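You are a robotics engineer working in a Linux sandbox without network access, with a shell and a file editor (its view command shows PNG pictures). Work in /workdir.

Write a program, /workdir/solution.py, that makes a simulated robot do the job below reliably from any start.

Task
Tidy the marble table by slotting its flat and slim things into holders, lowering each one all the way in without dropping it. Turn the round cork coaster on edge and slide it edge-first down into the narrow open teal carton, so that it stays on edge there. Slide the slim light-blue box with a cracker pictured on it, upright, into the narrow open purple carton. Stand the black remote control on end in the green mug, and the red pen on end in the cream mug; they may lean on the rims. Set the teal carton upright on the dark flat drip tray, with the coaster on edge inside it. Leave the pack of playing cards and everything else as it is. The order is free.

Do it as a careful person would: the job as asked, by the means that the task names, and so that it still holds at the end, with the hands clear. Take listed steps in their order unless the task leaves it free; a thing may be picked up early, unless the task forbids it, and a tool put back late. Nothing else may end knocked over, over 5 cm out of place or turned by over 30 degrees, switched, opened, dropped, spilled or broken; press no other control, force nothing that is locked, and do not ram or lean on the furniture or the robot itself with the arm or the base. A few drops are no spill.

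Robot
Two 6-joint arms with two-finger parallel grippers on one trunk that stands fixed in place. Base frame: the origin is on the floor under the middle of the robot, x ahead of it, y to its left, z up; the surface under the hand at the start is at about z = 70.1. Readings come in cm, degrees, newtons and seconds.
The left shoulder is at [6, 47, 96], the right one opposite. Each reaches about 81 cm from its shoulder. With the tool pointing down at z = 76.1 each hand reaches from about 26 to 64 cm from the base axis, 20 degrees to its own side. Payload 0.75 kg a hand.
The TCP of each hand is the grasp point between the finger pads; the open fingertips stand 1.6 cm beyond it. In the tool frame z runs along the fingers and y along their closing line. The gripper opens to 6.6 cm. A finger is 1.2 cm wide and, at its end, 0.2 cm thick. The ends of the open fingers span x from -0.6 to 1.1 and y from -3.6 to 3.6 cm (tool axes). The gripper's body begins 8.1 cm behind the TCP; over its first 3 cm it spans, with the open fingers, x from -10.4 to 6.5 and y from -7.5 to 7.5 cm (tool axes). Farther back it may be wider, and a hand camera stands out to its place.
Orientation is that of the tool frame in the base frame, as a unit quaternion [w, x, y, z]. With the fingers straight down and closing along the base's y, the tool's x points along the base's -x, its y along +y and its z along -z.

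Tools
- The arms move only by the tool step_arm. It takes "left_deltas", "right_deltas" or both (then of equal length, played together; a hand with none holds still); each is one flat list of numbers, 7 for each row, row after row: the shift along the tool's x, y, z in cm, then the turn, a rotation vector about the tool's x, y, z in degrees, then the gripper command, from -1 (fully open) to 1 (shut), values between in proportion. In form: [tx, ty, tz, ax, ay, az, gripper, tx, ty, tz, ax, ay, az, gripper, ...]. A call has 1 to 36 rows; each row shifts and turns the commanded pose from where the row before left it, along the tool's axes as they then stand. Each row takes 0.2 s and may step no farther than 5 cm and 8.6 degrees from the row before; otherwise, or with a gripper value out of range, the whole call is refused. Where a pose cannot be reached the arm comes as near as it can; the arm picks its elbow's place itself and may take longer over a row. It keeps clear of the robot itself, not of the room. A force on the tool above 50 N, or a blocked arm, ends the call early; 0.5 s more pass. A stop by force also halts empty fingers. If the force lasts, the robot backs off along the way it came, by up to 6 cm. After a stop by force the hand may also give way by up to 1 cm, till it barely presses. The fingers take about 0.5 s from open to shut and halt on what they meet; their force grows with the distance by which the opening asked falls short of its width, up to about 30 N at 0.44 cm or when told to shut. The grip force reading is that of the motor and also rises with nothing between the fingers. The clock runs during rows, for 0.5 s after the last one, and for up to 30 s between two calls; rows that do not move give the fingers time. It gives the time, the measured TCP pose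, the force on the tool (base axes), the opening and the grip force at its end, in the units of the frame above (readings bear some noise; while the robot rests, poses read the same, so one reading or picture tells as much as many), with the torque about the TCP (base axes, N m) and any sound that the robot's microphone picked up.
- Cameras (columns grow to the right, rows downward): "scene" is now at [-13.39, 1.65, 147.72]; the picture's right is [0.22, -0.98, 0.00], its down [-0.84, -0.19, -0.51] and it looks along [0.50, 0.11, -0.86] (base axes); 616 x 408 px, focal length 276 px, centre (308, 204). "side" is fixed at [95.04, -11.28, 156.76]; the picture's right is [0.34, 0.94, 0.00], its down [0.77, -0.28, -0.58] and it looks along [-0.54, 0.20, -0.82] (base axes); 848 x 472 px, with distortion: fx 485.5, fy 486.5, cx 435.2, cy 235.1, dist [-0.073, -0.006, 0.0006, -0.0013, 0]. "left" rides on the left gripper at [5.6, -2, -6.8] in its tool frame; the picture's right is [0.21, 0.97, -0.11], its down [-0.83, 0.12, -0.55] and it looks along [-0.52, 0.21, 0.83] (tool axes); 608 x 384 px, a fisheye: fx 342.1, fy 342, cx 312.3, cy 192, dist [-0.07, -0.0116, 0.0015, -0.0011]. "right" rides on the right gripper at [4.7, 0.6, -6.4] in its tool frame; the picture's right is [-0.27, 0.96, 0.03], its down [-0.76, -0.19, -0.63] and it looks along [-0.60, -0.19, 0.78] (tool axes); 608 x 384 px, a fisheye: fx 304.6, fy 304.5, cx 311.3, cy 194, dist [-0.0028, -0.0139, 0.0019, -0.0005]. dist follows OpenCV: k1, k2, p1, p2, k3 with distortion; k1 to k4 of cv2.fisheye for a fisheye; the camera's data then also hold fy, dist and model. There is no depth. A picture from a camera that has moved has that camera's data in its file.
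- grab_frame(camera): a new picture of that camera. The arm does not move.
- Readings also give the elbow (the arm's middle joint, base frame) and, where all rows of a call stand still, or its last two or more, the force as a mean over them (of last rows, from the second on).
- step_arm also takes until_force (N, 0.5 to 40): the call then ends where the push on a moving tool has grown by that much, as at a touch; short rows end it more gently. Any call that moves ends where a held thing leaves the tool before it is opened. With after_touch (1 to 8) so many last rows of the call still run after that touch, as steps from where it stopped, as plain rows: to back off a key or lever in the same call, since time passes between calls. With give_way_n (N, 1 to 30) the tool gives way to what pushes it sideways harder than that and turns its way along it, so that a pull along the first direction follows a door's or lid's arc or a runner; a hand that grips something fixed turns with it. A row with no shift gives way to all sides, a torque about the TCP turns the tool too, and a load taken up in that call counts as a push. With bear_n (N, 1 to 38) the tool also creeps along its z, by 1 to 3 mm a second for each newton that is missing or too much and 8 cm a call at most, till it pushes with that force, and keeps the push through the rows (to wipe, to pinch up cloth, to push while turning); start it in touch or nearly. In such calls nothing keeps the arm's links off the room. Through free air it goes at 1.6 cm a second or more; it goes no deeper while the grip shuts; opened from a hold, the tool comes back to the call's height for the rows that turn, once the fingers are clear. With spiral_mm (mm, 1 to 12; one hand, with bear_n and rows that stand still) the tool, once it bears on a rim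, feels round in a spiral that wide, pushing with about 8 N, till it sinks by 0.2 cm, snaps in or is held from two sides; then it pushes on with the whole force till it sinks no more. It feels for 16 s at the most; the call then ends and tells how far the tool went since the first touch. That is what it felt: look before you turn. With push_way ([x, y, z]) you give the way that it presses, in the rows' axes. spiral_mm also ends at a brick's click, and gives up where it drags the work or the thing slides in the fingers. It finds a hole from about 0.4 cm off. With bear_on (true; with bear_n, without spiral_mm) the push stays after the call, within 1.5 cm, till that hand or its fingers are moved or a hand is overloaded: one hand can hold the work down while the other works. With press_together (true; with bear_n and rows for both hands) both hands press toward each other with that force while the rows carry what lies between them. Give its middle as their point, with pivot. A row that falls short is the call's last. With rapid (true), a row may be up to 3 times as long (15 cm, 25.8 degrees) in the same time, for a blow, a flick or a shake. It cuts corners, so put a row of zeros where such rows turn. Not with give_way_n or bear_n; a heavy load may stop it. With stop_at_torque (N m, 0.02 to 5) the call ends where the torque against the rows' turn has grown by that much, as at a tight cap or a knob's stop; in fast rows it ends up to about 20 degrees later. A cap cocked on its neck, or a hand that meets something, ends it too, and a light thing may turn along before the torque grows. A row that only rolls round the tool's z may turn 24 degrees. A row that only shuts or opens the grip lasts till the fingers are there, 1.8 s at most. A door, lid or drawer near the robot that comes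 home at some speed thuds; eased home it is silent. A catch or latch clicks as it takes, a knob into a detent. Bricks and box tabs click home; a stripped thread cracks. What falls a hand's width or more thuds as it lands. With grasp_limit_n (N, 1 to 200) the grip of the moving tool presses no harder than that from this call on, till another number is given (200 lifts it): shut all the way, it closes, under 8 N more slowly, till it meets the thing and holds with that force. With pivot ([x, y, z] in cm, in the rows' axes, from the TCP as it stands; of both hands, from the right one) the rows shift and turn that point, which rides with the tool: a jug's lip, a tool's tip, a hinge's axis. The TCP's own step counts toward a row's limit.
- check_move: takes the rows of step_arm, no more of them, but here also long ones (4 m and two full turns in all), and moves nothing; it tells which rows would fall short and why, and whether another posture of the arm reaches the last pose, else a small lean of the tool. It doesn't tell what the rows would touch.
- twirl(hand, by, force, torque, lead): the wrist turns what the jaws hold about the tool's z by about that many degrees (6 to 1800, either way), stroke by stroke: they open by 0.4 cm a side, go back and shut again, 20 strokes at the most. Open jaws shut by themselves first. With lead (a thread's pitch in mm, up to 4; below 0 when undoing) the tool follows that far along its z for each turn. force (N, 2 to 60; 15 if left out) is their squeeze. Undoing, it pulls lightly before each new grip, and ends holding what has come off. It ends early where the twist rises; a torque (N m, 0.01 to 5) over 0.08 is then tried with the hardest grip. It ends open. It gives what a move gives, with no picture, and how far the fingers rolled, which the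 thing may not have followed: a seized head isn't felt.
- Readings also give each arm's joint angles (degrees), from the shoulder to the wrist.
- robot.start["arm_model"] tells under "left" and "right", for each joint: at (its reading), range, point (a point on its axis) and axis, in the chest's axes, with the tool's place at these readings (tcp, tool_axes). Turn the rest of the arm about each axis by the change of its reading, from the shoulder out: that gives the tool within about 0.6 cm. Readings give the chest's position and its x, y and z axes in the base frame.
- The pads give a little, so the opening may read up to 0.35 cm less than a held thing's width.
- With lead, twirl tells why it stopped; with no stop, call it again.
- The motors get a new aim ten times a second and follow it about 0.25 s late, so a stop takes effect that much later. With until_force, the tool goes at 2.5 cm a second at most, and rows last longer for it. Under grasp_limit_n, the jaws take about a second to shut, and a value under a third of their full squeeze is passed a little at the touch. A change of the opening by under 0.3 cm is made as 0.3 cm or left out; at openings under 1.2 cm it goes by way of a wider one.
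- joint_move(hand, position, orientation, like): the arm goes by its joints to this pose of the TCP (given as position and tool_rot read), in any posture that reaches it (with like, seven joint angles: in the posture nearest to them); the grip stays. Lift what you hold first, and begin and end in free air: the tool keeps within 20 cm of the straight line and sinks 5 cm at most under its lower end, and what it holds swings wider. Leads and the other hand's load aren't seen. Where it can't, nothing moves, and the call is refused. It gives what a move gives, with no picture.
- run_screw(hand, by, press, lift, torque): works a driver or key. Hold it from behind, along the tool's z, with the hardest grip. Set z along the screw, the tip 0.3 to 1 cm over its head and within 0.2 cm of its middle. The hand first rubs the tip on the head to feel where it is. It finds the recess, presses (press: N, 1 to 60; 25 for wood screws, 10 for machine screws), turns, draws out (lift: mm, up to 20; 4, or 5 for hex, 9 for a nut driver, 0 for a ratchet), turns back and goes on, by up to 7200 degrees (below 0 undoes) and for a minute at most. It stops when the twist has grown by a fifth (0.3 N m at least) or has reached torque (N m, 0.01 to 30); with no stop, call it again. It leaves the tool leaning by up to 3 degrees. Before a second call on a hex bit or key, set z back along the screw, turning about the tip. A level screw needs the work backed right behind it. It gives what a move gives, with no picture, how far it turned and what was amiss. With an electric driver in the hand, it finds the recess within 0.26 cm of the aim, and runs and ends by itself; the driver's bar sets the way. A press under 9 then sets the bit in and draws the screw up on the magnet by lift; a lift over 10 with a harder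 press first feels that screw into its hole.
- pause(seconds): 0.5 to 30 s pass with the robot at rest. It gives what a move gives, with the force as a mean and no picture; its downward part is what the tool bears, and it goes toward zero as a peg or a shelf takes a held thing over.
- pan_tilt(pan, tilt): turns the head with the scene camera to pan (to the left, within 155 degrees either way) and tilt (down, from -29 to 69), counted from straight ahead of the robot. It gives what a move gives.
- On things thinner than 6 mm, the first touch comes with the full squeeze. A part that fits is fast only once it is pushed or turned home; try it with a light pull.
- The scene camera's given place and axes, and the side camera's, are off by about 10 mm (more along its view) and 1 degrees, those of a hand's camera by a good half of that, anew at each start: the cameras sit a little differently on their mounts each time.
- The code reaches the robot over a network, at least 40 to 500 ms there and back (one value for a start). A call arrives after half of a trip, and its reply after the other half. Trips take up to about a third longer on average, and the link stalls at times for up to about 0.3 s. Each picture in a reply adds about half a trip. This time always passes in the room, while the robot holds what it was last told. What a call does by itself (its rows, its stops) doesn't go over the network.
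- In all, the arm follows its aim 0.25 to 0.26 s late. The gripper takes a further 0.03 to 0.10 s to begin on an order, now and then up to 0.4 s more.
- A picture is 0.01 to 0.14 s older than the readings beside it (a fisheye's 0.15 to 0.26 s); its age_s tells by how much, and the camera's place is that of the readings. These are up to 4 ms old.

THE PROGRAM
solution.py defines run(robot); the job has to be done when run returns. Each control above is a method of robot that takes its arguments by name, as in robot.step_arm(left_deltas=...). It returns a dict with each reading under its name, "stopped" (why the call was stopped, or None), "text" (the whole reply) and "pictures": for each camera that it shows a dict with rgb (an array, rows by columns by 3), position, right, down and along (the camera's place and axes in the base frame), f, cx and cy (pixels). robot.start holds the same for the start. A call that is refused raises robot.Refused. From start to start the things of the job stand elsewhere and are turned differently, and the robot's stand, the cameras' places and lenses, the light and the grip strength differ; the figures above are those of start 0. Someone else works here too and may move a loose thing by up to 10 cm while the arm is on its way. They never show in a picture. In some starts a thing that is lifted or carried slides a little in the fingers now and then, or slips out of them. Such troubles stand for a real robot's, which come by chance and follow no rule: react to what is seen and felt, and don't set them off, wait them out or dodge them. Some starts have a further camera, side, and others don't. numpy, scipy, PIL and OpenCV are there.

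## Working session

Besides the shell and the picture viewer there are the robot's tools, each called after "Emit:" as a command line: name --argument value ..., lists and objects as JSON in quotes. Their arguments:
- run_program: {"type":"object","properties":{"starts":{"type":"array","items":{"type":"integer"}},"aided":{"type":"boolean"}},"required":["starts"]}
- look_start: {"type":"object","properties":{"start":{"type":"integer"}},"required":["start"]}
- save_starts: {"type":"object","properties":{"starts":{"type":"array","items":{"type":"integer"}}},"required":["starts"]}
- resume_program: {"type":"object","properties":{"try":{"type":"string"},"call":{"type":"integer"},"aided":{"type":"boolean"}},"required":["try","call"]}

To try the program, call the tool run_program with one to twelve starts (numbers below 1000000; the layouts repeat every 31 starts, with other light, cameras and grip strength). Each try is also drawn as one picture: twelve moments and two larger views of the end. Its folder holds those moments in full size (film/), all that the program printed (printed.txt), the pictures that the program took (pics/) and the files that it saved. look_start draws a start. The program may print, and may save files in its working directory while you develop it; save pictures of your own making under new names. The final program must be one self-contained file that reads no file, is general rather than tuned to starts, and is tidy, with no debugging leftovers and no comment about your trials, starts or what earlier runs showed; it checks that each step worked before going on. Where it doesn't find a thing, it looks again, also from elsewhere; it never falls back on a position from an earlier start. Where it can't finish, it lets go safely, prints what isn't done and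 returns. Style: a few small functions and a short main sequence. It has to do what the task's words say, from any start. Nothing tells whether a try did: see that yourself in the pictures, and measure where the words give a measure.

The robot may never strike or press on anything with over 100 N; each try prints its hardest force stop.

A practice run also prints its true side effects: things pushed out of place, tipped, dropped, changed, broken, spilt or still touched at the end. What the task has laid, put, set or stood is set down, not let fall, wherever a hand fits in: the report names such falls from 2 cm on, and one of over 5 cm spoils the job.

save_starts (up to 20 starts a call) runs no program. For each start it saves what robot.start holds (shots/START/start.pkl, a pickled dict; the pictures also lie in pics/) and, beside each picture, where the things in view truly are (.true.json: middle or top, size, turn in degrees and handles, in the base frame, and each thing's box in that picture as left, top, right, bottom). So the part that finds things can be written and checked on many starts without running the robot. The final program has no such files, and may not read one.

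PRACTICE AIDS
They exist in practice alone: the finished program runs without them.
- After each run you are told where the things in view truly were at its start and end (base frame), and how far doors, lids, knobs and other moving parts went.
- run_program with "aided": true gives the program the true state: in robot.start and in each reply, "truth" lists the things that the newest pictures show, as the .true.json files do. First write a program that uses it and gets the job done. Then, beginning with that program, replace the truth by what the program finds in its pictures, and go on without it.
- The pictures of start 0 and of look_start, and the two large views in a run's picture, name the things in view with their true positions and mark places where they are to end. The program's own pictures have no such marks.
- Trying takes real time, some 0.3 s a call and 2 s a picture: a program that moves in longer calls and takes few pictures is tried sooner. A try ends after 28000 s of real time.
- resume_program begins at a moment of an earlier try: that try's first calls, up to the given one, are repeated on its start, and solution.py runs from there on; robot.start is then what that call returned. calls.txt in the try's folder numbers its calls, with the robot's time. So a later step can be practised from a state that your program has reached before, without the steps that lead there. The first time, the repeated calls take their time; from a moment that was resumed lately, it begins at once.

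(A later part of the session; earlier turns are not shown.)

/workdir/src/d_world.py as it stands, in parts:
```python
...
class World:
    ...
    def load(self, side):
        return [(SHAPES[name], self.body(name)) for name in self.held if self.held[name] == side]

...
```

Emit:
resume_program --try "043_start127" --call 133

```text
start 127: the program ran to its end; ended at 513 s after 103 calls; force stops 0; side effects: crackers box broken; picture: runs/057_start127/film.png
truly, at the start (base frame, cm): remote control middle [26.8, -12.9, 70.8], turned 178.0 degrees; pen middle [35.9, 8.3, 70.5], turned -106.0 degrees; coaster middle [44.1, 22.9, 77.6], turned -93.0 degrees; tea carton top [48.4, 4.5, 70.2], turned 79.0 degrees; cracker box middle [32.4, 32.3, 76.1], turned -88.0 degrees; tea carton top [44.1, 22.9, 70.2], turned -3.0 degrees; peppermint tea box middle [48.4, 4.5, 73.6], turned 79.0 degrees; drip tray middle [64.0, 10.2, 70.7], turned 84.0 degrees; pack of cards middle [41.0, -10.0, 80.5], turned -93.0 degrees; berry tea box middle [44.1, 22.9, 73.6], turned -3.0 degrees; mug middle [44.3, -10.2, 74.7], turned -3.0 degrees; mug middle [51.3, -19.9, 74.7], turned -13.0 degrees; embossed glass middle [67.5, 30.2, 75.4], turned -21.0 degrees; embossed glass middle [63.1, 45.4, 75.4], turned -75.0 degrees; mug middle [37.1, -36.2, 74.7], turned -173.0 degrees; embossed glass middle [52.5, 57.7, 75.4], turned -64.0 degrees
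truly, at the end (base frame, cm): remote control middle [26.8, -12.9, 70.8], turned 178.0 degrees; pen middle [35.9, 8.3, 70.5], turned -106.0 degrees; coaster middle [62.1, 5.9, 75.1], turned -115.0 degrees; tea carton top [63.4, 7.1, 70.5], turned 120.0 degrees; cracker box middle [32.5, 32.5, 76.1], turned -88.0 degrees; tea carton top [44.1, 22.8, 70.2], turned -3.0 degrees; peppermint tea box middle [63.4, 7.1, 73.9], turned 120.0 degrees; drip tray middle [64.0, 10.2, 70.7], turned 84.0 degrees; berry tea box middle [44.1, 22.8, 73.6], turned -3.0 degrees; embossed glass middle [52.5, 57.7, 75.4], turned -64.0 degrees; embossed glass middle [63.1, 45.4, 75.4], turned -75.0 degrees; embossed glass middle [67.5, 30.2, 75.4], turned -21.0 degrees; embossed glass middle [68.9, 54.7, 75.4], turned -80.0 degrees; pack of cards middle [41.0, -10.0, 80.5], turned -93.0 degrees; mug middle [44.3, -10.2, 74.7], turned -3.0 degrees
34 3.56:3.57/5!>6 3.54:3.53/5!>5 3.52:3.53/5>6 3.50:3.57/4>4 3.48:3.46/0!>0 3.46:3.46/0>0 3.44:3.46/0>0 3.42:3.46/0>0 3.40:3.46/0>0 3.38:3.36/0>0 3.36:3.36/0>0 3.34:3.36/0>0 3.32:3.36/0>0 3.30:3.36/0>0 3.28:3.25/0>0 3.26:3.25/0>0 3.24:3.25/0>0 3.22:3.25/0>0 3.20:3.25/0>0 3.18:3.15/0>0 3.16:3.15/0>0 3.14:3.15/0>0 3.12:3.15/0>0 3.10:3.15/0>0 3.08:3.08/1>1 3.06:3.08/0>1 3.04:2.97/5>5 3.02:2.97/5>6 3.00:3.01/2>2 2.98:2.94/5>5 2.96:3.01/2>2 2.94:3.01/3>3 2.92:3.01/3>2 2.90:2.9/0!>0
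```

Emit:
resume_program --try "043_start9" --call 137

```text
start 9: the program ran to its end; ended at 454 s after 103 calls; force stops 0; side effects: crackers box broken; picture: runs/058_start9/film.png
truly, at the start (base frame, cm): remote control middle [31.7, -11.7, 70.4], turned -170.0 degrees; mug top [38.4, -29.5, 70.2], turned 91.0 degrees; pen middle [28.3, 15.6, 70.0], turned -78.0 degrees; mug top [56.9, -15.1, 70.2], turned 118.0 degrees; coaster middle [41.6, 23.8, 77.2], turned -90.0 degrees; tea carton top [47.0, 9.4, 69.8], turned -85.0 degrees; cracker box middle [38.8, 39.4, 75.7], turned -135.0 degrees; tea carton top [41.6, 23.8, 69.8], turned 0.0 degrees; peppermint tea box middle [47.0, 9.4, 73.2], turned -85.0 degrees; drip tray middle [60.7, 10.3, 70.3], turned -87.0 degrees; pack of cards middle [40.3, -9.2, 79.9], turned -90.0 degrees; berry tea box middle [41.6, 23.8, 73.2], turned 0.0 degrees; mug middle [43.6, -9.2, 74.3], turned 0.0 degrees; embossed glass middle [52.4, 43.0, 74.9], turned -16.0 degrees; embossed glass middle [62.6, 30.1, 74.9], turned -2.0 degrees; mug middle [56.1, -13.5, 74.3], turned 118.0 degrees
truly, at the end (base frame, cm): remote control middle [31.7, -11.7, 70.4], turned -170.0 degrees; mug top [38.4, -29.5, 70.2], turned 91.0 degrees; pen middle [28.3, 15.6, 70.0], turned -78.0 degrees; mug top [56.9, -15.1, 70.2], turned 118.0 degrees; coaster middle [57.2, 13.2, 74.8], turned 178.0 degrees; tea carton top [59.1, 13.4, 70.1], turned -85.0 degrees; cracker box middle [38.8, 39.4, 75.7], turned -136.0 degrees; peppermint tea box middle [59.1, 13.4, 73.5], turned -85.0 degrees; drip tray middle [60.7, 10.3, 70.3], turned -87.0 degrees; embossed glass middle [52.4, 43.0, 74.9], turned -16.0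 degrees; berry tea box middle [41.5, 23.5, 73.2], turned 0.0 degrees; embossed glass middle [48.7, 58.7, 74.9], turned -130.0 degrees; embossed glass middle [62.6, 30.1, 74.9], turned -2.0 degrees; embossed glass middle [63.1, 56.9, 74.9], turned -104.0 degrees; embossed glass middle [78.0, 33.9, 74.9], turned 97.0 degrees; embossed glass middle [76.2, 51.8, 74.9], turned 67.0 degrees
34 3.56:3.61/4>4 3.54:3.64/3>3 3.52:3.61/4>4 3.50:3.61/4>5 3.48:3.42/0!>0 3.46:3.44/0>0 3.44:3.44/0>0 3.42:3.44/0>0 3.40:3.44/0>0 3.38:3.36/1>0 3.36:3.39/0>0 3.34:3.3/0>0 3.32:3.3/0>0 3.30:3.3/0>0 3.28:3.3/0>0 3.26:3.3/0>0 3.24:3.19/0>0 3.22:3.19/0>0 3.20:3.19/0>0 3.18:3.19/0>0 3.16:3.19/0>0 3.14:3.11/0>0 3.12:3.11/0>0 3.10:3.11/0>0 3.08:3.11/0>0 3.06:3.11/0>0 3.04:3.02/1>1 3.02:3.05/0>1 3.00:3.02/1>1 2.98:2.94/4>4 2.96:3.0/1>2 2.94:2.97/2>2 2.92:2.97/2>2 2.90:2.97/2>2
```

```bash
cd /workdir && cat > dev/x1.py <<'EOF'
import numpy as np
def run(robot):
    side='left' if robot.start['left_position'][2]<robot.start['right_position'][2] else 'right'
    def go(ws,**o):
        rows=[]
        for w in ws: rows+=[0,0,0,0,0,0,1-2*w/6.6]
        return robot.step_arm(**{side+'_deltas':[float(x) for x in rows]},**o)
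    R=np.random.default_rng(1)
    for d in DEPTHS:
        out=[]
        for k in range(N):
            n=EST-d;s=R.uniform(EST+0.5,6.5)
            a=go([s]*2,grasp_limit_n=200);r=go([n]*6)
            f=r[side+'_grip_force'];out.append(f"{r[side+'_width']}/{f:.0f}")
            if f<1.0: print(d,' '.join(out),'BROKE',s);return
        print(d,' '.join(out))
EOF
(cat dev/x1.py; echo "EST=3.775;N=16;DEPTHS=(0.19,0.17,0.21,0.15,0.23,0.13,0.25,0.11)") > solution.py
```

```text
(no output)
```

Emit:
resume_program --try "043_start127" --call 133

```text
start 127: the program ran to its end; ended at 329 s after 10 calls; force stops 0; side effects: crackers box broken; picture: runs/059_start127/film.png
truly, at the start (base frame, cm): remote control middle [26.8, -12.9, 70.8], turned 178.0 degrees; pen middle [35.9, 8.3, 70.5], turned -106.0 degrees; coaster middle [44.1, 22.9, 77.6], turned -93.0 degrees; tea carton top [48.4, 4.5, 70.2], turned 79.0 degrees; cracker box middle [32.4, 32.3, 76.1], turned -88.0 degrees; tea carton top [44.1, 22.9, 70.2], turned -3.0 degrees; peppermint tea box middle [48.4, 4.5, 73.6], turned 79.0 degrees; drip tray middle [64.0, 10.2, 70.7], turned 84.0 degrees; pack of cards middle [41.0, -10.0, 80.5], turned -93.0 degrees; berry tea box middle [44.1, 22.9, 73.6], turned -3.0 degrees; mug middle [44.3, -10.2, 74.7], turned -3.0 degrees; mug middle [51.3, -19.9, 74.7], turned -13.0 degrees; embossed glass middle [67.5, 30.2, 75.4], turned -21.0 degrees; embossed glass middle [63.1, 45.4, 75.4], turned -75.0 degrees; mug middle [37.1, -36.2, 74.7], turned -173.0 degrees; embossed glass middle [52.5, 57.7, 75.4], turned -64.0 degrees
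truly, at the end (base frame, cm): remote control middle [26.8, -12.9, 70.8], turned 178.0 degrees; pen middle [35.9, 8.3, 70.5], turned -106.0 degrees; coaster middle [62.1, 5.9, 75.1], turned -115.0 degrees; tea carton top [63.4, 7.1, 70.5], turned 120.0 degrees; cracker box middle [32.4, 32.4, 76.1], turned -88.0 degrees; tea carton top [44.1, 22.8, 70.2], turned -3.0 degrees; peppermint tea box middle [63.4, 7.1, 73.9], turned 120.0 degrees; drip tray middle [64.0, 10.2, 70.7], turned 84.0 degrees; berry tea box middle [44.1, 22.8, 73.6], turned -3.0 degrees; embossed glass middle [52.5, 57.7, 75.4], turned -64.0 degrees; embossed glass middle [63.1, 45.4, 75.4], turned -75.0 degrees; embossed glass middle [67.5, 30.2, 75.4], turned -21.0 degrees; embossed glass middle [68.9, 54.7, 75.4], turned -80.0 degrees; pack of cards middle [41.0, -10.0, 80.5], turned -93.0 degrees; mug middle [44.3, -10.2, 74.7], turned -3.0 degrees
0.19 3.64/3 3.64/2 3.64/3 3.6/5 3.57/0 BROKE 4.968824980723331
```

Emit:
resume_program --try "043_start9" --call 137

```text
start 9: the program ran to its end; ended at 338 s after 36 calls; force stops 0; side effects: crackers box broken; picture: runs/060_start9/film.png
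truly, at the start (base frame, cm): remote control middle [31.7, -11.7, 70.4], turned -170.0 degrees; mug top [38.4, -29.5, 70.2], turned 91.0 degrees; pen middle [28.3, 15.6, 70.0], turned -78.0 degrees; mug top [56.9, -15.1, 70.2], turned 118.0 degrees; coaster middle [41.6, 23.8, 77.2], turned -90.0 degrees; tea carton top [47.0, 9.4, 69.8], turned -85.0 degrees; cracker box middle [38.8, 39.4, 75.7], turned -135.0 degrees; tea carton top [41.6, 23.8, 69.8], turned 0.0 degrees; peppermint tea box middle [47.0, 9.4, 73.2], turned -85.0 degrees; drip tray middle [60.7, 10.3, 70.3], turned -87.0 degrees; pack of cards middle [40.3, -9.2, 79.9], turned -90.0 degrees; berry tea box middle [41.6, 23.8, 73.2], turned 0.0 degrees; mug middle [43.6, -9.2, 74.3], turned 0.0 degrees; embossed glass middle [52.4, 43.0, 74.9], turned -16.0 degrees; embossed glass middle [62.6, 30.1, 74.9], turned -2.0 degrees; mug middle [56.1, -13.5, 74.3], turned 118.0 degrees
truly, at the end (base frame, cm): remote control middle [31.7, -11.7, 70.4], turned -170.0 degrees; mug top [38.4, -29.5, 70.2], turned 91.0 degrees; pen middle [28.3, 15.6, 70.0], turned -78.0 degrees; mug top [56.9, -15.1, 70.2], turned 118.0 degrees; coaster middle [57.2, 13.2, 74.8], turned 178.0 degrees; tea carton top [59.1, 13.4, 70.1], turned -85.0 degrees; cracker box middle [38.8, 39.4, 75.7], turned -135.0 degrees; peppermint tea box middle [59.1, 13.4, 73.5], turned -85.0 degrees; drip tray middle [60.7, 10.3, 70.3], turned -87.0 degrees; embossed glass middle [52.4, 43.0, 74.9], turned -16.0 degrees; berry tea box middle [41.5, 23.5, 73.2], turned 0.0 degrees; embossed glass middle [48.7, 58.7, 74.9], turned -130.0 degrees; embossed glass middle [62.6, 30.1, 74.9], turned -2.0 degrees; embossed glass middle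 [63.1, 56.9, 74.9], turned -104.0 degrees; embossed glass middle [78.0, 33.9, 74.9], turned 97.0 degrees; embossed glass middle [76.2, 51.8, 74.9], turned 67.0 degrees
0.19 3.67/2 3.67/2 3.64/2 3.64/2 3.64/2 3.64/3 3.64/2 3.64/2 3.64/2 3.64/2 3.64/3 3.64/3 3.64/2 3.64/2 3.64/2 3.64/2
0.17 3.61/4 3.61/0 BROKE 5.171926394844863
```

```bash
cd /workdir && cat > solution.py <<'EOF'
import numpy as np,pickle
def run(robot):
    side='left'
    L=[]
    def go(ws,tag,d=0,**o):
        rows=[]
        for w in ws: rows+=[d,0,0,0,0,0,1-2*w/6.6]
        r=robot.step_arm(**{side+'_deltas':[float(x) for x in rows]},**o)
        L.append((tag,ws[-1],len(ws),r['time_s'],r[side+'_width'],r[side+'_grip_force']))
    R=np.random.default_rng(1)
    for k in range(60):
        go([5.0],0);go([4.5-0.02*k],1);go([4.5-0.02*k],2)
    for k in range(60):
        go([4.1+0.04*k],3);go([3.6],4);go([3.6],5)
    for k in range(40):
        go([5.0],6,0.1);go([4.5-0.02*k],7,-0.1);go([4.5-0.02*k],8)
    go([5.5],9)
    for k in range(60): go([5-0.03*k],10)
    pickle.dump(L,open('log.pkl','wb'))
EOF
```

```text
(no output)
```

Emit:
run_program --starts '[127]' --aided true

```text
start 127: the program ran to its end; ended at 639 s after 541 calls; force stops 0; side effects: none; picture: runs/061_start127/film.png
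truly, at the start (base frame, cm): remote control middle [26.8, -12.9, 70.8], turned 178.0 degrees; pen middle [35.9, 8.3, 70.5], turned -106.0 degrees; coaster middle [44.1, 22.9, 77.6], turned -93.0 degrees; tea carton top [48.4, 4.5, 70.2], turned 79.0 degrees; cracker box middle [32.4, 32.3, 76.1], turned -88.0 degrees; tea carton top [44.1, 22.9, 70.2], turned -3.0 degrees; peppermint tea box middle [48.4, 4.5, 73.6], turned 79.0 degrees; drip tray middle [64.0, 10.2, 70.7], turned 84.0 degrees; pack of cards middle [41.0, -10.0, 80.5], turned -93.0 degrees; berry tea box middle [44.1, 22.9, 73.6], turned -3.0 degrees; mug middle [44.3, -10.2, 74.7], turned -3.0 degrees; mug middle [51.3, -19.9, 74.7], turned -13.0 degrees; embossed glass middle [67.5, 30.2, 75.4], turned -21.0 degrees; embossed glass middle [63.1, 45.4, 75.4], turned -75.0 degrees; mug middle [37.1, -36.2, 74.7], turned -173.0 degrees; embossed glass middle [52.5, 57.7, 75.4], turned -64.0 degrees
truly, at the end (base frame, cm): remote control middle [26.8, -12.9, 70.8], turned 178.0 degrees; pen middle [35.9, 8.3, 70.5], turned -106.0 degrees; coaster middle [44.1, 22.9, 77.6], turned -93.0 degrees; tea carton top [48.4, 4.5, 70.2], turned 79.0 degrees; cracker box middle [32.4, 32.3, 76.1], turned -88.0 degrees; tea carton top [44.1, 22.9, 70.2], turned -3.0 degrees; peppermint tea box middle [48.4, 4.5, 73.6], turned 79.0 degrees; drip tray middle [64.0, 10.2, 70.7], turned 84.0 degrees; pack of cards middle [41.0, -10.0, 80.5], turned -93.0 degrees; berry tea box middle [44.1, 22.9, 73.6], turned -3.0 degrees; mug middle [44.3, -10.2, 74.7], turned -3.0 degrees; mug middle [51.3, -19.9, 74.7], turned -13.0 degrees; embossed glass middle [67.5, 30.2, 75.4], turned -21.0 degrees; embossed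 glass middle [63.1, 45.4, 75.4], turned -75.0 degrees; mug middle [37.1, -36.2, 74.7], turned -173.0 degrees; embossed glass middle [52.5, 57.7, 75.4], turned -64.0 degrees
```

```bash
cd /workdir && export OMP_NUM_THREADS=1 && python3 - <<'EOF'
import pickle,numpy as np
L=np.array(pickle.load(open('runs/061_start127/log.pkl','rb')))
dt=np.r_[0,np.diff(L[:,3])]
def show(tag):
    m=L[:,0]==tag
    print(tag,'err',' '.join('%d'%round(100*(w-a)) for a,w in zip(L[m,1],L[m,4])))
for t in (0,1,2,3,4,5,6,7,8,10): show(t)
for t in (1,4,7,10): print(t,'w',' '.join('%.2f'%w for w in L[L[:,0]==t,4]))
for t in (1,2,4,7,10): print(t,'dt',' '.join('%d'%round(10*w) for w in dt[L[:,0]==t]))
EOF
```

```text
0 err 0 0 0 0 0 0 0 0 0 0 0 0 0 0 0 0 0 0 0 0 0 0 0 0 0 0 0 0 0 0 0 0 0 0 0 0 0 0 0 0 0 0 0 0 0 0 0 0 0 0 0 0 0 0 0 0 0 0 0 0
1 err 1 3 5 -3 -1 1 3 5 -4 -2 0 2 4 -4 -2 0 2 4 -5 -3 -1 1 3 -5 -3 -1 1 3 -6 -4 -2 0 2 -3 -1 1 3 5 -3 -1 1 3 5 -4 -2 0 2 4 -4 -2 0 2 4 -5 -3 -1 1 3 -5 -3
2 err 1 3 5 -3 -1 1 3 5 -4 -2 0 2 4 -4 -2 0 2 4 -5 -3 -1 1 3 -5 -3 -1 1 3 -6 -4 -2 0 2 -3 -1 1 3 5 -3 -1 1 3 5 -4 -2 0 2 4 -4 -2 0 2 4 -5 -3 -1 1 3 -5 -3
3 err -1 -5 2 -2 4 0 -4 3 -1 5 1 -3 0 -4 3 -1 -5 1 -3 4 0 -4 2 -2 5 1 -3 3 -1 2 -2 -6 1 -3 3 -1 -5 2 -2 5 1 -3 3 -1 6 2 -2 0 -4 3 -1 -5 1 -3 4 0 -4 2 -2 5
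4 err 0 0 0 0 0 0 0 0 0 0 0 0 0 0 0 0 0 0 0 0 0 0 0 0 0 0 0 0 0 0 0 0 0 0 0 0 0 0 0 0 0 0 0 0 0 0 0 0 0 0 0 0 0 0 0 0 0 0 0 0
5 err 0 0 0 0 0 0 0 0 0 0 0 0 0 0 0 0 0 0 0 0 0 0 0 0 0 0 0 0 0 0 0 0 0 0 0 0 0 0 0 0 0 0 0 0 0 0 0 0 0 0 0 0 0 0 0 0 0 0 0 0
6 err 0 0 0 0 0 0 0 0 0 0 0 0 0 0 0 0 0 0 0 0 0 0 0 0 0 0 0 0 0 0 0 0 0 0 0 0 0 0 0 0
7 err 1 3 5 -3 -1 1 3 5 -4 -2 0 2 4 -4 -2 0 2 4 -5 -3 -1 1 3 -5 -3 -1 1 3 -6 -4 -2 0 2 -3 -1 1 3 5 -3 -1
8 err 1 3 5 -3 -1 1 3 5 -4 -2 0 2 4 -4 -2 0 2 4 -5 -3 -1 1 3 -5 -3 -1 1 3 -6 -4 -2 0 2 -3 -1 1 3 5 -3 -1
10 err 0 3 6 9 12 15 -13 -10 -7 -4 -1 2 5 8 11 14 17 -8 -5 -2 1 4 7 10 13 16 -13 -10 -7 -4 -1 2 5 8 11 14 17 -8 -5 -2 1 4 7 10 13 16 -12 -9 -6 -3 0 3 6 9 12 15 -14 -11 -8 -5
1 w 4.51 4.51 4.51 4.41 4.41 4.41 4.41 4.41 4.30 4.30 4.30 4.30 4.30 4.20 4.20 4.20 4.20 4.20 4.09 4.09 4.09 4.09 4.09 3.99 3.99 3.99 3.99 3.99 3.88 3.88 3.88 3.88 3.88 3.81 3.81 3.81 3.81 3.81 3.71 3.71 3.71 3.71 3.71 3.60 3.60 3.60 3.60 3.60 3.50 3.50 3.50 3.50 3.50 3.39 3.39 3.39 3.39 3.39 3.29 3.29
4 w 3.60 3.60 3.60 3.60 3.60 3.60 3.60 3.60 3.60 3.60 3.60 3.60 3.60 3.60 3.60 3.60 3.60 3.60 3.60 3.60 3.60 3.60 3.60 3.60 3.60 3.60 3.60 3.60 3.60 3.60 3.60 3.60 3.60 3.60 3.60 3.60 3.60 3.60 3.60 3.60 3.60 3.60 3.60 3.60 3.60 3.60 3.60 3.60 3.60 3.60 3.60 3.60 3.60 3.60 3.60 3.60 3.60 3.60 3.60 3.60
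7 w 4.51 4.51 4.51 4.41 4.41 4.41 4.41 4.41 4.30 4.30 4.30 4.30 4.30 4.20 4.20 4.20 4.20 4.20 4.09 4.09 4.09 4.09 4.09 3.99 3.99 3.99 3.99 3.99 3.88 3.88 3.88 3.88 3.88 3.81 3.81 3.81 3.81 3.81 3.71 3.71
10 w 5.00 5.00 5.00 5.00 5.00 5.00 4.69 4.69 4.69 4.69 4.69 4.69 4.69 4.69 4.69 4.69 4.69 4.41 4.41 4.41 4.41 4.41 4.41 4.41 4.41 4.41 4.09 4.09 4.09 4.09 4.09 4.09 4.09 4.09 4.09 4.09 4.09 3.81 3.81 3.81 3.81 3.81 3.81 3.81 3.81 3.81 3.50 3.50 3.50 3.50 3.50 3.50 3.50 3.50 3.50 3.50 3.18 3.18 3.18 3.18
1 dt 12 11 12 13 10 10 13 13 13 13 10 10 12 12 12 10 12 12 13 10 12 13 13 13 13 14 12 12 12 13 12 11 13 12 13 12 10 12 13 12 15 13 12 12 12 13 13 12 13 11 13 13 13 15 13 12 12 12 13 12
2 dt 11 10 11 10 11 10 10 9 9 10 10 11 11 11 11 10 10 11 11 11 10 10 10 10 11 10 11 11 11 10 10 10 11 11 10 10 10 10 10 10 10 10 11 11 10 10 10 10 10 11 11 10 10 10 10 10 10 9 10 10
4 dt 12 10 12 12 13 13 12 10 11 12 12 12 12 13 13 12 12 10 10 12 12 12 12 12 12 12 12 13 12 12 12 12 12 13 12 13 13 12 12 14 12 12 14 13 12 12 12 12 12 12 13 12 12 14 12 12 12 12 12 12
7 dt 10 16 15 15 16 10 10 11 16 15 15 10 15 11 15 16 10 16 16 15 15 16 15 16 15 18 15 10 11 11 16 15 16 11 15 15 16 15 16 15
10 dt 12 10 11 10 11 10 16 10 9 11 10 11 10 11 10 10 10 16 10 11 10 10 10 10 10 10 15 12 10 11 10 11 11 10 11 10 10 16 10 10 11 10 10 10 10 11 15 11 11 10 10 10 10 11 10 11 15 11 10 10
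```

```bash
cd /workdir && cat > solution.py <<'EOF'
import numpy as np,pickle
def run(robot):
    side='left'
    def go(ws,d=0,**o):
        rows=[]
        for w in ws: rows+=[d,0,0,0,0,0,1-2*w/6.6]
        r=robot.step_arm(**{side+'_deltas':[float(x) for x in rows]},**o)
        return (r['time_s'],r[side+'_width'],r[side+'_grip_force'],r['stopped'],r['text'])
    L=[]
    for rep in range(3):
      for level in (3.8,3.7,3.6,3.5,3.4):
        for off in (0.04,0,-0.04):
          for start in (6.6,4.4):
            for rows in (1,6):
                a=go([6.6])
                if start<6: a=go([start])
                L.append((level,off,start,rows,a,go([level+off]*rows),go([level+off]*3)))
    pickle.dump(L,open('log.pkl','wb'))
    go([6.6])
EOF
```

```text
(no output)
```

Emit:
resume_program --try "043_start142" --call 132

```text
start 142: the program ran to its end; ended at 1025 s after 631 calls; force stops 0; side effects: none; picture: runs/062_start142/film.png
truly, at the start (base frame, cm): remote control middle [25.4, -12.0, 71.5], turned -5.0 degrees; mug top [31.7, -34.6, 71.4], turned -12.0 degrees; pen middle [31.4, 18.9, 71.2], turned -39.0 degrees; mug top [52.7, -10.6, 71.4], turned 106.0 degrees; coaster middle [41.6, 27.9, 78.4], turned -94.0 degrees; tea carton top [33.1, 8.0, 71.0], turned -2.0 degrees; cracker box middle [39.8, 53.4, 76.9], turned -88.0 degrees; tea carton top [41.6, 27.9, 71.0], turned -4.0 degrees; peppermint tea box middle [33.1, 8.0, 74.4], turned -2.0 degrees; drip tray middle [65.3, 14.6, 71.4], turned 82.0 degrees; pack of cards middle [37.6, -4.9, 81.1], turned -94.0 degrees; mug middle [40.9, -5.1, 75.4], turned -4.0 degrees; mug middle [52.2, -8.9, 75.4], turned 106.0 degrees; berry tea box middle [41.6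, 27.9, 74.4], turned -4.0 degrees; embossed glass middle [57.1, 47.1, 76.1], turned 30.0 degrees; folded paper middle [63.4, -12.6, 71.2], its own corners [[63.8, -6.3, 72.0], [62.2, -18.8, 70.7], [63.0, -18.9, 70.7], [64.4, -6.3, 72.0]], 100% lying open
truly, at the end (base frame, cm): remote control middle [25.4, -12.0, 71.5], turned -5.0 degrees; mug top [31.7, -34.6, 71.4], turned -12.0 degrees; pen middle [31.4, 18.9, 71.2], turned -39.0 degrees; coaster middle [63.3, 12.8, 75.9], turned 162.0 degrees; tea carton top [65.0, 13.1, 71.3], turned 105.0 degrees; cracker box middle [39.8, 53.3, 76.9], turned -89.0 degrees; tea carton top [41.6, 27.6, 71.0], turned -5.0 degrees; peppermint tea box middle [65.0, 13.1, 74.7], turned 105.0 degrees; drip tray middle [65.3, 14.6, 71.4], turned 82.0 degrees; embossed glass middle [57.1, 47.1, 76.1], turned 30.0 degrees; embossed glass middle [55.1, 65.2, 76.1], turned -126.0 degrees; berry tea box middle [41.6, 27.6, 74.4], turned -5.0 degrees; embossed glass middle [66.5, 58.3, 76.1], turned -59.0 degrees; embossed glass middle [64.5, 35.0, 76.1], turned 10.0 degrees; embossed glass middle [74.4, 50.6, 76.1], turned 46.0 degrees; embossed glass middle [78.0, 34.2, 76.1], turned 95.0 degrees
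```

```bash
cd /workdir && export OMP_NUM_THREADS=1 && python3 - <<'EOF'
import pickle,numpy as np,collections
L=pickle.load(open('runs/062_start142/log.pkl','rb'))
D=collections.defaultdict(lambda:collections.defaultdict(list))
for level,off,start,rows,a,b,c in L:
    D[round(level+off,2)][start,rows].append(f"{round(b[1]*100)%100}/{b[2]:.0f}{'!'*bool(b[3])}"+(f">{c[2]:.0f}" if abs(c[2]-b[2])>1.5 else ''))
for k,v in D.items(): print(k,' | '.join(' '.join(x) for x in v.values()))
print(collections.Counter(l[4][1] for l in L))
print(L[20][5][4][:600])
EOF
```

```text
3.84 89/1 83/0 83/1 | 89/0 83/1 83/1 | 89/0 83/1 83/0 | 89/0 83/1 83/1
3.8 81/1 83/1 83/1 | 81/0 83/1 83/1 | 81/0 83/0 83/1 | 81/1 83/1 83/1
3.76 67/21! 67/21! 67/21! | 67/21 67/21! 67/22! | 70/22 67/21! 67/21! | 67/21 67/22! 67/21!
3.74 70/22 67/21! 70/22 | 67/21! 67/22! 67/22! | 70/22 70/22 67/21! | 67/22! 67/21! 67/22!
3.7 81/3 81/4 81/3 | 81/3 81/4 81/3 | 78/3 81/3 75/9>3 | 81/3 81/3 81/3
3.66 78/6 78/6 78/6 | 78/5 78/6 78/6 | 78/7 78/6 78/6 | 78/6 78/6 78/6
3.64 75/7 78/6 78/7 | 75/7 78/6 78/6 | 78/7 78/6 78/7 | 75/6 78/6 78/6
3.6 75/7 78/7 78/6 | 75/7 78/7 78/7 | 75/7 78/7 78/7 | 75/7 78/7 78/6
3.56 75/9 75/9 75/9 | 75/9 75/9 75/8 | 75/8 75/8 75/9 | 75/9 75/9 75/9
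3.54 75/9 75/9 75/9 | 75/9 75/10 75/10 | 75/9 75/9 75/9 | 75/9 75/10 75/9
3.5 73/11 73/11 75/9 | 75/10 75/9 73/11 | 73/12 73/11 73/11 | 73/12 73/11 73/12
3.46 73/11 73/11 73/11 | 73/12 73/11 73/11 | 73/12 73/11 73/13 | 73/11 73/11 73/12
3.44 73/11 73/12 73/14 | 73/13 73/12 73/13 | 73/13 73/13 73/13 | 73/12 73/11 73/13
3.4 70/13 70/13 70/14 | 70/14 70/13 73/13 | 73/13 73/13 70/14 | 70/14 70/13 73/14
3.36 70/16 70/16 70/15 | 70/16 70/16 70/15 | 70/15 70/15 70/15 | 70/16 70/15 70/16
Counter({6.59: 60, 4.4: 58, 6.56: 30, 4.37: 27, 4.35: 4, 4.46: 1})
time_s: 364.3
left_position: [40.19, 53.55, 81.6]
left_tool_rot: [0.016, -0.078, 0.997, -0.019]
left_force: [-1.3, -0.6, 0.6]
left_mean force: [-0.98, -0.02, 1.27]
left_moment: [0.02, 0.14, -0.03]
left_width: 3.78
left_grip_force: 6.1
left_joint angles: [-12.2, 15.3, 0.0, 121.3, 3.6, 42.0, -6.0]
left_elbow: [19.39, 49.88, 123.39]
right_position: [25.09, -69.7, 108.75]
right_tool_rot: [0.033, 0.424, 0.905, -0.013]
right_force: [0.4, 1.8, 0.5]
right_mean force: [0.52, 1.36, -0.44]
right_moment: [-0.13, -0.01, -0.04]
right_width: 6.59
right_grip_force: 0.0
right_joint angles: [-50.2, -14.4, 0.0, 
```

```bash
cd /workdir && cat > dev/x1.py <<'EOF'
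import numpy as np
def run(robot):
    side='left' if robot.start['left_position'][2]<robot.start['right_position'][2] else 'right'
    def go(ws,**o):
        rows=[]
        for w in ws: rows+=[0,0,0,0,0,0,1-2*w/6.6]
        return robot.step_arm(**{side+'_deltas':[float(x) for x in rows]},**o)
    R=np.random.default_rng(1)
    for d in DEPTHS:
        out=[]
        for k in range(N):
            n=EST-d;s=R.uniform(EST+0.5,6.5)
            a=go([s]*2,grasp_limit_n=200);r=go([n]*6,grasp_limit_n=LIM)
            f=r[side+'_grip_force'];out.append(f"{r[side+'_width']}/{f:.0f}"+'!'*bool(r['stopped']))
            if f<1.0 and r[side+'_width']<EST-0.15: print(d,' '.join(out),'BROKE',s);return
        print(d,' '.join(out))
EOF
(cat dev/x1.py; echo "EST=3.775;N=8;LIM=3;DEPTHS=(0.28,0.32,0.36,0.4,0.45,0.5,0.6,0.8,1.2,3.775)") > solution.py
```

```text
(no output)
```

Emit:
resume_program --try "043_start127" --call 133

```text
start 127: the program ran to its end; ended at 316 s after 2 calls; force stops 0; side effects: crackers box broken; picture: runs/063_start127/film.png
truly, at the start (base frame, cm): remote control middle [26.8, -12.9, 70.8], turned 178.0 degrees; pen middle [35.9, 8.3, 70.5], turned -106.0 degrees; coaster middle [44.1, 22.9, 77.6], turned -93.0 degrees; tea carton top [48.4, 4.5, 70.2], turned 79.0 degrees; cracker box middle [32.4, 32.3, 76.1], turned -88.0 degrees; tea carton top [44.1, 22.9, 70.2], turned -3.0 degrees; peppermint tea box middle [48.4, 4.5, 73.6], turned 79.0 degrees; drip tray middle [64.0, 10.2, 70.7], turned 84.0 degrees; pack of cards middle [41.0, -10.0, 80.5], turned -93.0 degrees; berry tea box middle [44.1, 22.9, 73.6], turned -3.0 degrees; mug middle [44.3, -10.2, 74.7], turned -3.0 degrees; mug middle [51.3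, -19.9, 74.7], turned -13.0 degrees; embossed glass middle [67.5, 30.2, 75.4], turned -21.0 degrees; embossed glass middle [63.1, 45.4, 75.4], turned -75.0 degrees; mug middle [37.1, -36.2, 74.7], turned -173.0 degrees; embossed glass middle [52.5, 57.7, 75.4], turned -64.0 degrees
truly, at the end (base frame, cm): remote control middle [26.8, -12.9, 70.8], turned 178.0 degrees; pen middle [35.9, 8.3, 70.5], turned -106.0 degrees; coaster middle [62.1, 5.9, 75.1], turned -115.0 degrees; tea carton top [63.4, 7.1, 70.5], turned 120.0 degrees; cracker box middle [32.4, 32.4, 76.1], turned -88.0 degrees; tea carton top [44.1, 22.8, 70.2], turned -3.0 degrees; peppermint tea box middle [63.4, 7.1, 73.9], turned 120.0 degrees; drip tray middle [64.0, 10.2, 70.7], turned 84.0 degrees; berry tea box middle [44.1, 22.8, 73.6], turned -3.0 degrees; embossed glass middle [52.5, 57.7, 75.4], turned -64.0 degrees; embossed glass middle [63.1, 45.4, 75.4], turned -75.0 degrees; embossed glass middle [67.5, 30.2, 75.4], turned -21.0 degrees; embossed glass middle [68.9, 54.7, 75.4], turned -80.0 degrees; pack of cards middle [41.0, -10.0, 80.5], turned -93.0 degrees; mug middle [44.3, -10.2, 74.7], turned -3.0 degrees
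0.28 3.53/0! BROKE 5.413803114958071
```

Emit:
resume_program --try "043_start9" --call 137

```text
start 9: the program ran to its end; ended at 626 s after 160 calls; force stops 0; side effects: crackers box is still touched; picture: runs/064_start9/film.png
truly, at the start (base frame, cm): remote control middle [31.7, -11.7, 70.4], turned -170.0 degrees; mug top [38.4, -29.5, 70.2], turned 91.0 degrees; pen middle [28.3, 15.6, 70.0], turned -78.0 degrees; mug top [56.9, -15.1, 70.2], turned 118.0 degrees; coaster middle [41.6, 23.8, 77.2], turned -90.0 degrees; tea carton top [47.0, 9.4, 69.8], turned -85.0 degrees; cracker box middle [38.8, 39.4, 75.7], turned -135.0 degrees; tea carton top [41.6, 23.8, 69.8], turned 0.0 degrees; peppermint tea box middle [47.0, 9.4, 73.2], turned -85.0 degrees; drip tray middle [60.7, 10.3, 70.3], turned -87.0 degrees; pack of cards middle [40.3, -9.2, 79.9], turned -90.0 degrees; berry tea box middle [41.6, 23.8, 73.2], turned 0.0 degrees; mug middle [43.6, -9.2, 74.3], turned 0.0 degrees; embossed glass middle [52.4, 43.0, 74.9], turned -16.0 degrees; embossed glass middle [62.6, 30.1, 74.9], turned -2.0 degrees; mug middle [56.1, -13.5, 74.3], turned 118.0 degrees
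truly, at the end (base frame, cm): remote control middle [31.7, -11.7, 70.4], turned -170.0 degrees; mug top [38.4, -29.5, 70.2], turned 91.0 degrees; pen middle [28.3, 15.6, 70.0], turned -78.0 degrees; mug top [56.9, -15.1, 70.2], turned 118.0 degrees; coaster middle [57.2, 13.2, 74.8], turned 178.0 degrees; tea carton top [59.1, 13.4, 70.1], turned -85.0 degrees; cracker box middle [38.8, 39.4, 75.7], turned -135.0 degrees; peppermint tea box middle [59.1, 13.4, 73.5], turned -85.0 degrees; drip tray middle [60.7, 10.3, 70.3], turned -87.0 degrees; embossed glass middle [52.4, 43.0, 74.9], turned -16.0 degrees; berry tea box middle [41.5, 23.5, 73.2], turned 0.0 degrees; embossed glass middle [48.7, 58.7, 74.9], turned -130.0 degrees; embossed glass middle [62.6, 30.1, 74.9], turned -2.0 degrees; embossed glass middle [63.1, 56.9, 74.9], turned -104.0 degrees; embossed glass middle [78.0, 33.9, 74.9], turned 97.0 degrees; embossed glass middle [76.2, 51.8, 74.9], turned 67.0 degrees
0.28 3.61/4 3.61/4 3.61/4 3.61/4 3.61/3 3.61/3 3.61/4 3.61/4
0.32 3.61/3 3.61/3 3.61/4 3.61/4 3.64/2 3.58/3 3.61/3 3.58/4
0.36 3.58/3 3.56/3 3.53/3 3.53/3 3.53/4 3.53/3 3.53/2 3.5/4
0.4 3.5/3 3.5/3 3.5/3 3.5/3 3.5/3 3.5/3 3.5/4 3.5/3
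0.45 3.47/4 3.47/4 3.5/4 3.5/2 3.47/3 3.5/2 3.44/3 3.44/4
0.5 3.47/3 3.44/3 3.47/3 3.5/2 3.42/4 3.42/4 3.44/2 3.42/2
0.6 3.39/3 3.42/3 3.42/2 3.42/2 3.39/4 3.39/3 3.39/4 3.39/3
0.8 3.39/4 3.39/2 3.39/4 3.39/4 3.39/3 3.36/3 3.39/3 3.36/3
1.2 3.36/4 3.36/3 3.36/3 3.33/3 3.36/3 3.36/2 3.36/3 3.36/2
3.775 3.39/3 3.36/2 3.33/4 3.33/4 3.36/2 3.33/4 3.33/4 3.36/3
```

```bash
cd /workdir && cat > solution.py <<'EOF'
import numpy as np,pickle
def run(robot):
    side='left'
    def go(ws,d=0,**o):
        rows=[]
        for w in ws: rows+=[d,0,0,0,0,0,1-2*w/6.6]
        r=robot.step_arm(**{side+'_deltas':[float(x) for x in rows]},**o)
        return (r['time_s'],r[side+'_width'],r[side+'_grip_force'],r['stopped'],r['text'])
    st=set()
    for n in np.arange(3.83,3.655,-0.01):
        out=[]
        for p in (0,0.02,0.04,0.06,0.08):
            go([4.5]);h=go([3.5+p]*3);a=go([4.4+p]);b=go([n]*3)
            out.append(f"{round(a[1]*100)%100}>{round(b[1]*100)%100}/{b[2]:.1f}{'!'*bool(b[3])}".ljust(11));st.add(b[3])
        print(f"{n:.2f}",*out)
    print(st)
    go([6.6])
EOF
```

```text
(no output)
```

Emit:
resume_program --try "043_start142" --call 132

```text
start 142: the program ran to its end; ended at 723 s after 361 calls; force stops 0; side effects: none; picture: runs/065_start142/film.png
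truly, at the start (base frame, cm): remote control middle [25.4, -12.0, 71.5], turned -5.0 degrees; mug top [31.7, -34.6, 71.4], turned -12.0 degrees; pen middle [31.4, 18.9, 71.2], turned -39.0 degrees; mug top [52.7, -10.6, 71.4], turned 106.0 degrees; coaster middle [41.6, 27.9, 78.4], turned -94.0 degrees; tea carton top [33.1, 8.0, 71.0], turned -2.0 degrees; cracker box middle [39.8, 53.4, 76.9], turned -88.0 degrees; tea carton top [41.6, 27.9, 71.0], turned -4.0 degrees; peppermint tea box middle [33.1, 8.0, 74.4], turned -2.0 degrees; drip tray middle [65.3, 14.6, 71.4], turned 82.0 degrees; pack of cards middle [37.6, -4.9, 81.1], turned -94.0 degrees; mug middle [40.9, -5.1, 75.4], turned -4.0 degrees; mug middle [52.2, -8.9, 75.4], turned 106.0 degrees; berry tea box middle [41.6, 27.9, 74.4], turned -4.0 degrees; embossed glass middle [57.1, 47.1, 76.1], turned 30.0 degrees; folded paper middle [63.4, -12.6, 71.2], its own corners [[63.8, -6.3, 72.0], [62.2, -18.8, 70.7], [63.0, -18.9, 70.7], [64.4, -6.3, 72.0]], 100% lying open
truly, at the end (base frame, cm): remote control middle [25.4, -12.0, 71.5], turned -5.0 degrees; mug top [31.7, -34.6, 71.4], turned -12.0 degrees; pen middle [31.4, 18.9, 71.2], turned -39.0 degrees; coaster middle [63.3, 12.8, 75.9], turned 162.0 degrees; tea carton top [65.0, 13.1, 71.3], turned 105.0 degrees; cracker box middle [39.4, 53.2, 76.9], turned -89.0 degrees; tea carton top [41.6, 27.6, 71.0], turned -5.0 degrees; peppermint tea box middle [65.0, 13.1, 74.7], turned 105.0 degrees; drip tray middle [65.3, 14.6, 71.4], turned 82.0 degrees; embossed glass middle [57.1, 47.1, 76.1], turned 30.0 degrees; embossed glass middle [55.1, 65.2, 76.1], turned -126.0 degrees; berry tea box middle [41.6, 27.6, 74.4], turned -5.0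 degrees; embossed glass middle [66.5, 58.3, 76.1], turned -59.0 degrees; embossed glass middle [64.5, 35.0, 76.1], turned 10.0 degrees; embossed glass middle [74.4, 50.6, 76.1], turned 46.0 degrees; embossed glass middle [78.0, 34.2, 76.1], turned 95.0 degrees
3.83 43>83/0.2   46>86/0.2   46>86/0.0   43>86/0.0   46>86/0.1  
3.82 43>83/0.0   43>86/0.4   43>86/0.1   43>86/0.4   46>86/0.6  
3.81 43>83/0.0   43>86/0.3   43>86/0.5   43>86/0.1   46>81/1.5  
3.80 43>83/0.3   43>86/0.4   46>86/0.2   43>86/0.1   46>81/2.3  
3.79 43>83/0.3   43>81/1.3   43>81/1.4   43>81/1.7   46>81/1.5  
3.78 43>83/0.3   43>81/1.8   43>81/1.8   43>81/1.4   46>81/1.5  
3.77 43>81/1.7   43>81/1.5   43>81/1.4   43>81/1.3   46>81/1.5  
3.76 43>81/1.5   43>81/1.5   46>81/1.1   46>81/1.1   46>81/1.1  
3.75 43>81/2.0   43>67/21.4! 46>67/21.4! 46>67/21.0! 46>67/21.2!
3.74 43>81/2.0   43>67/21.8! 46>67/21.2! 46>67/21.5! 46>67/22.0!
3.73 43>67/21.1! 46>67/21.3! 46>67/21.9! 46>67/21.4! 46>67/21.2!
3.72 43>67/21.4! 43>67/22.0! 46>67/21.3! 46>67/21.6! 46>67/21.6!
3.71 43>67/21.8! 43>81/2.3   46>81/2.7   46>81/2.8   46>81/3.0  
3.70 43>81/2.8   46>81/3.0   46>81/3.2   46>81/3.0   46>81/3.5  
3.69 43>78/5.0   46>81/3.5   46>81/3.9   46>81/3.4   46>81/3.0  
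3.68 43>78/5.8   46>81/3.3   46>81/3.7   46>81/3.5   46>81/3.5  
3.67 43>78/4.2   43>78/3.4   43>78/4.1   46>78/3.7   46>78/5.3  
3.66 43>78/3.7   43>78/3.6   46>81/3.4   46>78/3.2   46>78/3.8  
{None, 'stopped in row 3 (left hand): the held thing left the tool; the commanded pose is now the measured one'}
```

```bash
cd /workdir && (cat dev/x1.py; echo "EST=3.775;N=10;LIM=200;DEPTHS=(0.36,0.4,0.33,0.44,0.3,0.48,0.27,0.52)") > solution.py
```

```text
(no output)
```

Emit:
resume_program --try "043_start127" --call 133

```text
start 127: the program ran to its end; ended at 315 s after 2 calls; force stops 0; side effects: crackers box broken; picture: runs/066_start127/film.png
truly, at the start (base frame, cm): remote control middle [26.8, -12.9, 70.8], turned 178.0 degrees; pen middle [35.9, 8.3, 70.5], turned -106.0 degrees; coaster middle [44.1, 22.9, 77.6], turned -93.0 degrees; tea carton top [48.4, 4.5, 70.2], turned 79.0 degrees; cracker box middle [32.4, 32.3, 76.1], turned -88.0 degrees; tea carton top [44.1, 22.9, 70.2], turned -3.0 degrees; peppermint tea box middle [48.4, 4.5, 73.6], turned 79.0 degrees; drip tray middle [64.0, 10.2, 70.7], turned 84.0 degrees; pack of cards middle [41.0, -10.0, 80.5], turned -93.0 degrees; berry tea box middle [44.1, 22.9, 73.6], turned -3.0 degrees; mug middle [44.3, -10.2, 74.7], turned -3.0 degrees; mug middle [51.3, -19.9, 74.7], turned -13.0 degrees; embossed glass middle [67.5, 30.2, 75.4], turned -21.0 degrees; embossed glass middle [63.1, 45.4, 75.4], turned -75.0 degrees; mug middle [37.1, -36.2, 74.7], turned -173.0 degrees; embossed glass middle [52.5, 57.7, 75.4], turned -64.0 degrees
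truly, at the end (base frame, cm): remote control middle [26.8, -12.9, 70.8], turned 178.0 degrees; pen middle [35.9, 8.3, 70.5], turned -106.0 degrees; coaster middle [62.1, 5.9, 75.1], turned -115.0 degrees; tea carton top [63.4, 7.1, 70.5], turned 120.0 degrees; cracker box middle [32.4, 32.4, 76.1], turned -88.0 degrees; tea carton top [44.1, 22.8, 70.2], turned -3.0 degrees; peppermint tea box middle [63.4, 7.1, 73.9], turned 120.0 degrees; drip tray middle [64.0, 10.2, 70.7], turned 84.0 degrees; berry tea box middle [44.1, 22.8, 73.6], turned -3.0 degrees; embossed glass middle [52.5, 57.7, 75.4], turned -64.0 degrees; embossed glass middle [63.1, 45.4, 75.4], turned -75.0 degrees; embossed glass middle [67.5, 30.2, 75.4], turned -21.0 degrees; embossed glass middle [68.9, 54.7, 75.4], turned -80.0 degrees; pack of cards middle [41.0, -10.0, 80.5], turned -93.0 degrees; mug middle [44.3, -10.2, 74.7], turned -3.0 degrees
0.36 3.46/0! BROKE 5.413803114958071
```

Emit:
resume_program --try "043_start9" --call 137

```text
start 9: the program ran to its end; ended at 293 s after 6 calls; force stops 0; side effects: crackers box broken; picture: runs/067_start9/film.png
truly, at the start (base frame, cm): remote control middle [31.7, -11.7, 70.4], turned -170.0 degrees; mug top [38.4, -29.5, 70.2], turned 91.0 degrees; pen middle [28.3, 15.6, 70.0], turned -78.0 degrees; mug top [56.9, -15.1, 70.2], turned 118.0 degrees; coaster middle [41.6, 23.8, 77.2], turned -90.0 degrees; tea carton top [47.0, 9.4, 69.8], turned -85.0 degrees; cracker box middle [38.8, 39.4, 75.7], turned -135.0 degrees; tea carton top [41.6, 23.8, 69.8], turned 0.0 degrees; peppermint tea box middle [47.0, 9.4, 73.2], turned -85.0 degrees; drip tray middle [60.7, 10.3, 70.3], turned -87.0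 degrees; pack of cards middle [40.3, -9.2, 79.9], turned -90.0 degrees; berry tea box middle [41.6, 23.8, 73.2], turned 0.0 degrees; mug middle [43.6, -9.2, 74.3], turned 0.0 degrees; embossed glass middle [52.4, 43.0, 74.9], turned -16.0 degrees; embossed glass middle [62.6, 30.1, 74.9], turned -2.0 degrees; mug middle [56.1, -13.5, 74.3], turned 118.0 degrees
truly, at the end (base frame, cm): remote control middle [31.7, -11.7, 70.4], turned -170.0 degrees; mug top [38.4, -29.5, 70.2], turned 91.0 degrees; pen middle [28.3, 15.6, 70.0], turned -78.0 degrees; mug top [56.9, -15.1, 70.2], turned 118.0 degrees; coaster middle [57.2, 13.2, 74.8], turned 178.0 degrees; tea carton top [59.1, 13.4, 70.1], turned -85.0 degrees; cracker box middle [38.8, 39.4, 75.7], turned -136.0 degrees; peppermint tea box middle [59.1, 13.4, 73.5], turned -85.0 degrees; drip tray middle [60.7, 10.3, 70.3], turned -87.0 degrees; embossed glass middle [52.4, 43.0, 74.9], turned -16.0 degrees; berry tea box middle [41.5, 23.5, 73.2], turned 0.0 degrees; embossed glass middle [48.7, 58.7, 74.9], turned -130.0 degrees; embossed glass middle [62.6, 30.1, 74.9], turned -2.0 degrees; embossed glass middle [63.1, 56.9, 74.9], turned -104.0 degrees; embossed glass middle [78.0, 33.9, 74.9], turned 97.0 degrees; embossed glass middle [76.2, 51.8, 74.9], turned 67.0 degrees
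0.36 3.53/6 3.5/5 3.44/0! BROKE 4.595755138301185
```

```bash
cd /workdir && cat > dev/x2.py <<'EOF'
import numpy as np
def run(robot):
    side='left' if robot.start['left_position'][2]<robot.start['right_position'][2] else 'right'
    def go(w,n=2,**o):
        r=robot.step_arm(**{side+'_deltas':[0,0,0,0,0,0,float(1-2*w/6.6)]*n},**o)
        return r[side+'_width'],r[side+'_grip_force'],'!'*bool(r['stopped'])
    R=np.random.default_rng(1);out=[]
    for k in range(N):
        e=R.uniform(-0.06,0.06);go(R.uniform(5,6),grasp_limit_n=200);s=f"{e*100:.0f}:"
        for wide in EST+e+np.arange(0.38,0,-0.08):
            w=go(wide)[0];a=go(w-0.22);b=go(w-0.52)
            s+=f"[{(EST-w+0.6)*100:.0f}]"+(f"({a[1]:.0f})" if a[1]>1.5 else '')+f"{b[1]:.1f}{b[2]}"
            if b[1]>2.6: c=go(w-0.52,8);s+=f">{c[1]:.0f}"*(abs(c[1]-b[1])>1.3);break
        else: print(*out,s,'BROKE');return
        out.append(s)
    print(*out);go(6.6)
EOF
(cat dev/x2.py; echo "EST=3.775;N=30") > solution.py
```

```text
(no output)
```

Emit:
resume_program --try "043_start127" --call 133

```text
start 127: the program ran to its end; ended at 435 s after 82 calls; force stops 0; side effects: crackers box broken; picture: runs/068_start127/film.png
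truly, at the start (base frame, cm): remote control middle [26.8, -12.9, 70.8], turned 178.0 degrees; pen middle [35.9, 8.3, 70.5], turned -106.0 degrees; coaster middle [44.1, 22.9, 77.6], turned -93.0 degrees; tea carton top [48.4, 4.5, 70.2], turned 79.0 degrees; cracker box middle [32.4, 32.3, 76.1], turned -88.0 degrees; tea carton top [44.1, 22.9, 70.2], turned -3.0 degrees; peppermint tea box middle [48.4, 4.5, 73.6], turned 79.0 degrees; drip tray middle [64.0, 10.2, 70.7], turned 84.0 degrees; pack of cards middle [41.0, -10.0, 80.5], turned -93.0 degrees; berry tea box middle [44.1, 22.9, 73.6], turned -3.0 degrees; mug middle [44.3, -10.2, 74.7], turned -3.0 degrees; mug middle [51.3, -19.9, 74.7], turned -13.0 degrees; embossed glass middle [67.5, 30.2, 75.4], turned -21.0 degrees; embossed glass middle [63.1, 45.4, 75.4], turned -75.0 degrees; mug middle [37.1, -36.2, 74.7], turned -173.0 degrees; embossed glass middle [52.5, 57.7, 75.4], turned -64.0 degrees
truly, at the end (base frame, cm): remote control middle [26.8, -12.9, 70.8], turned 178.0 degrees; pen middle [35.9, 8.3, 70.5], turned -106.0 degrees; coaster middle [62.1, 5.9, 75.1], turned -115.0 degrees; tea carton top [63.4, 7.1, 70.5], turned 120.0 degrees; cracker box middle [32.4, 32.5, 76.1], turned -88.0 degrees; tea carton top [44.1, 22.8, 70.2], turned -3.0 degrees; peppermint tea box middle [63.4, 7.1, 73.9], turned 120.0 degrees; drip tray middle [64.0, 10.2, 70.7], turned 84.0 degrees; berry tea box middle [44.1, 22.8, 73.6], turned -3.0 degrees; embossed glass middle [52.5, 57.7, 75.4], turned -64.0 degrees; embossed glass middle [63.1, 45.4, 75.4], turned -75.0 degrees; embossed glass middle [67.5, 30.2, 75.4], turned -21.0 degrees; embossed glass middle [68.9, 54.7, 75.4], turned -80.0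 degrees; pack of cards middle [41.0, -10.0, 80.5], turned -93.0 degrees; mug middle [44.3, -10.2, 74.7], turned -3.0 degrees
0:[20]3.0! -4:[20]3.4! -2:[20]3.4 4:[14]1.8[29]4.0 1:[29]3.7 3:[14]1.5[29]4.1 -2:[29]5.1 -2:[29]4.1 -4:[24]3.3 -4:[24]3.8 3:[24]3.3 -0:[24]3.1 6:[14]1.2[29]0.1![32]0.0[42]0.1[52]0.1 BROKE
```

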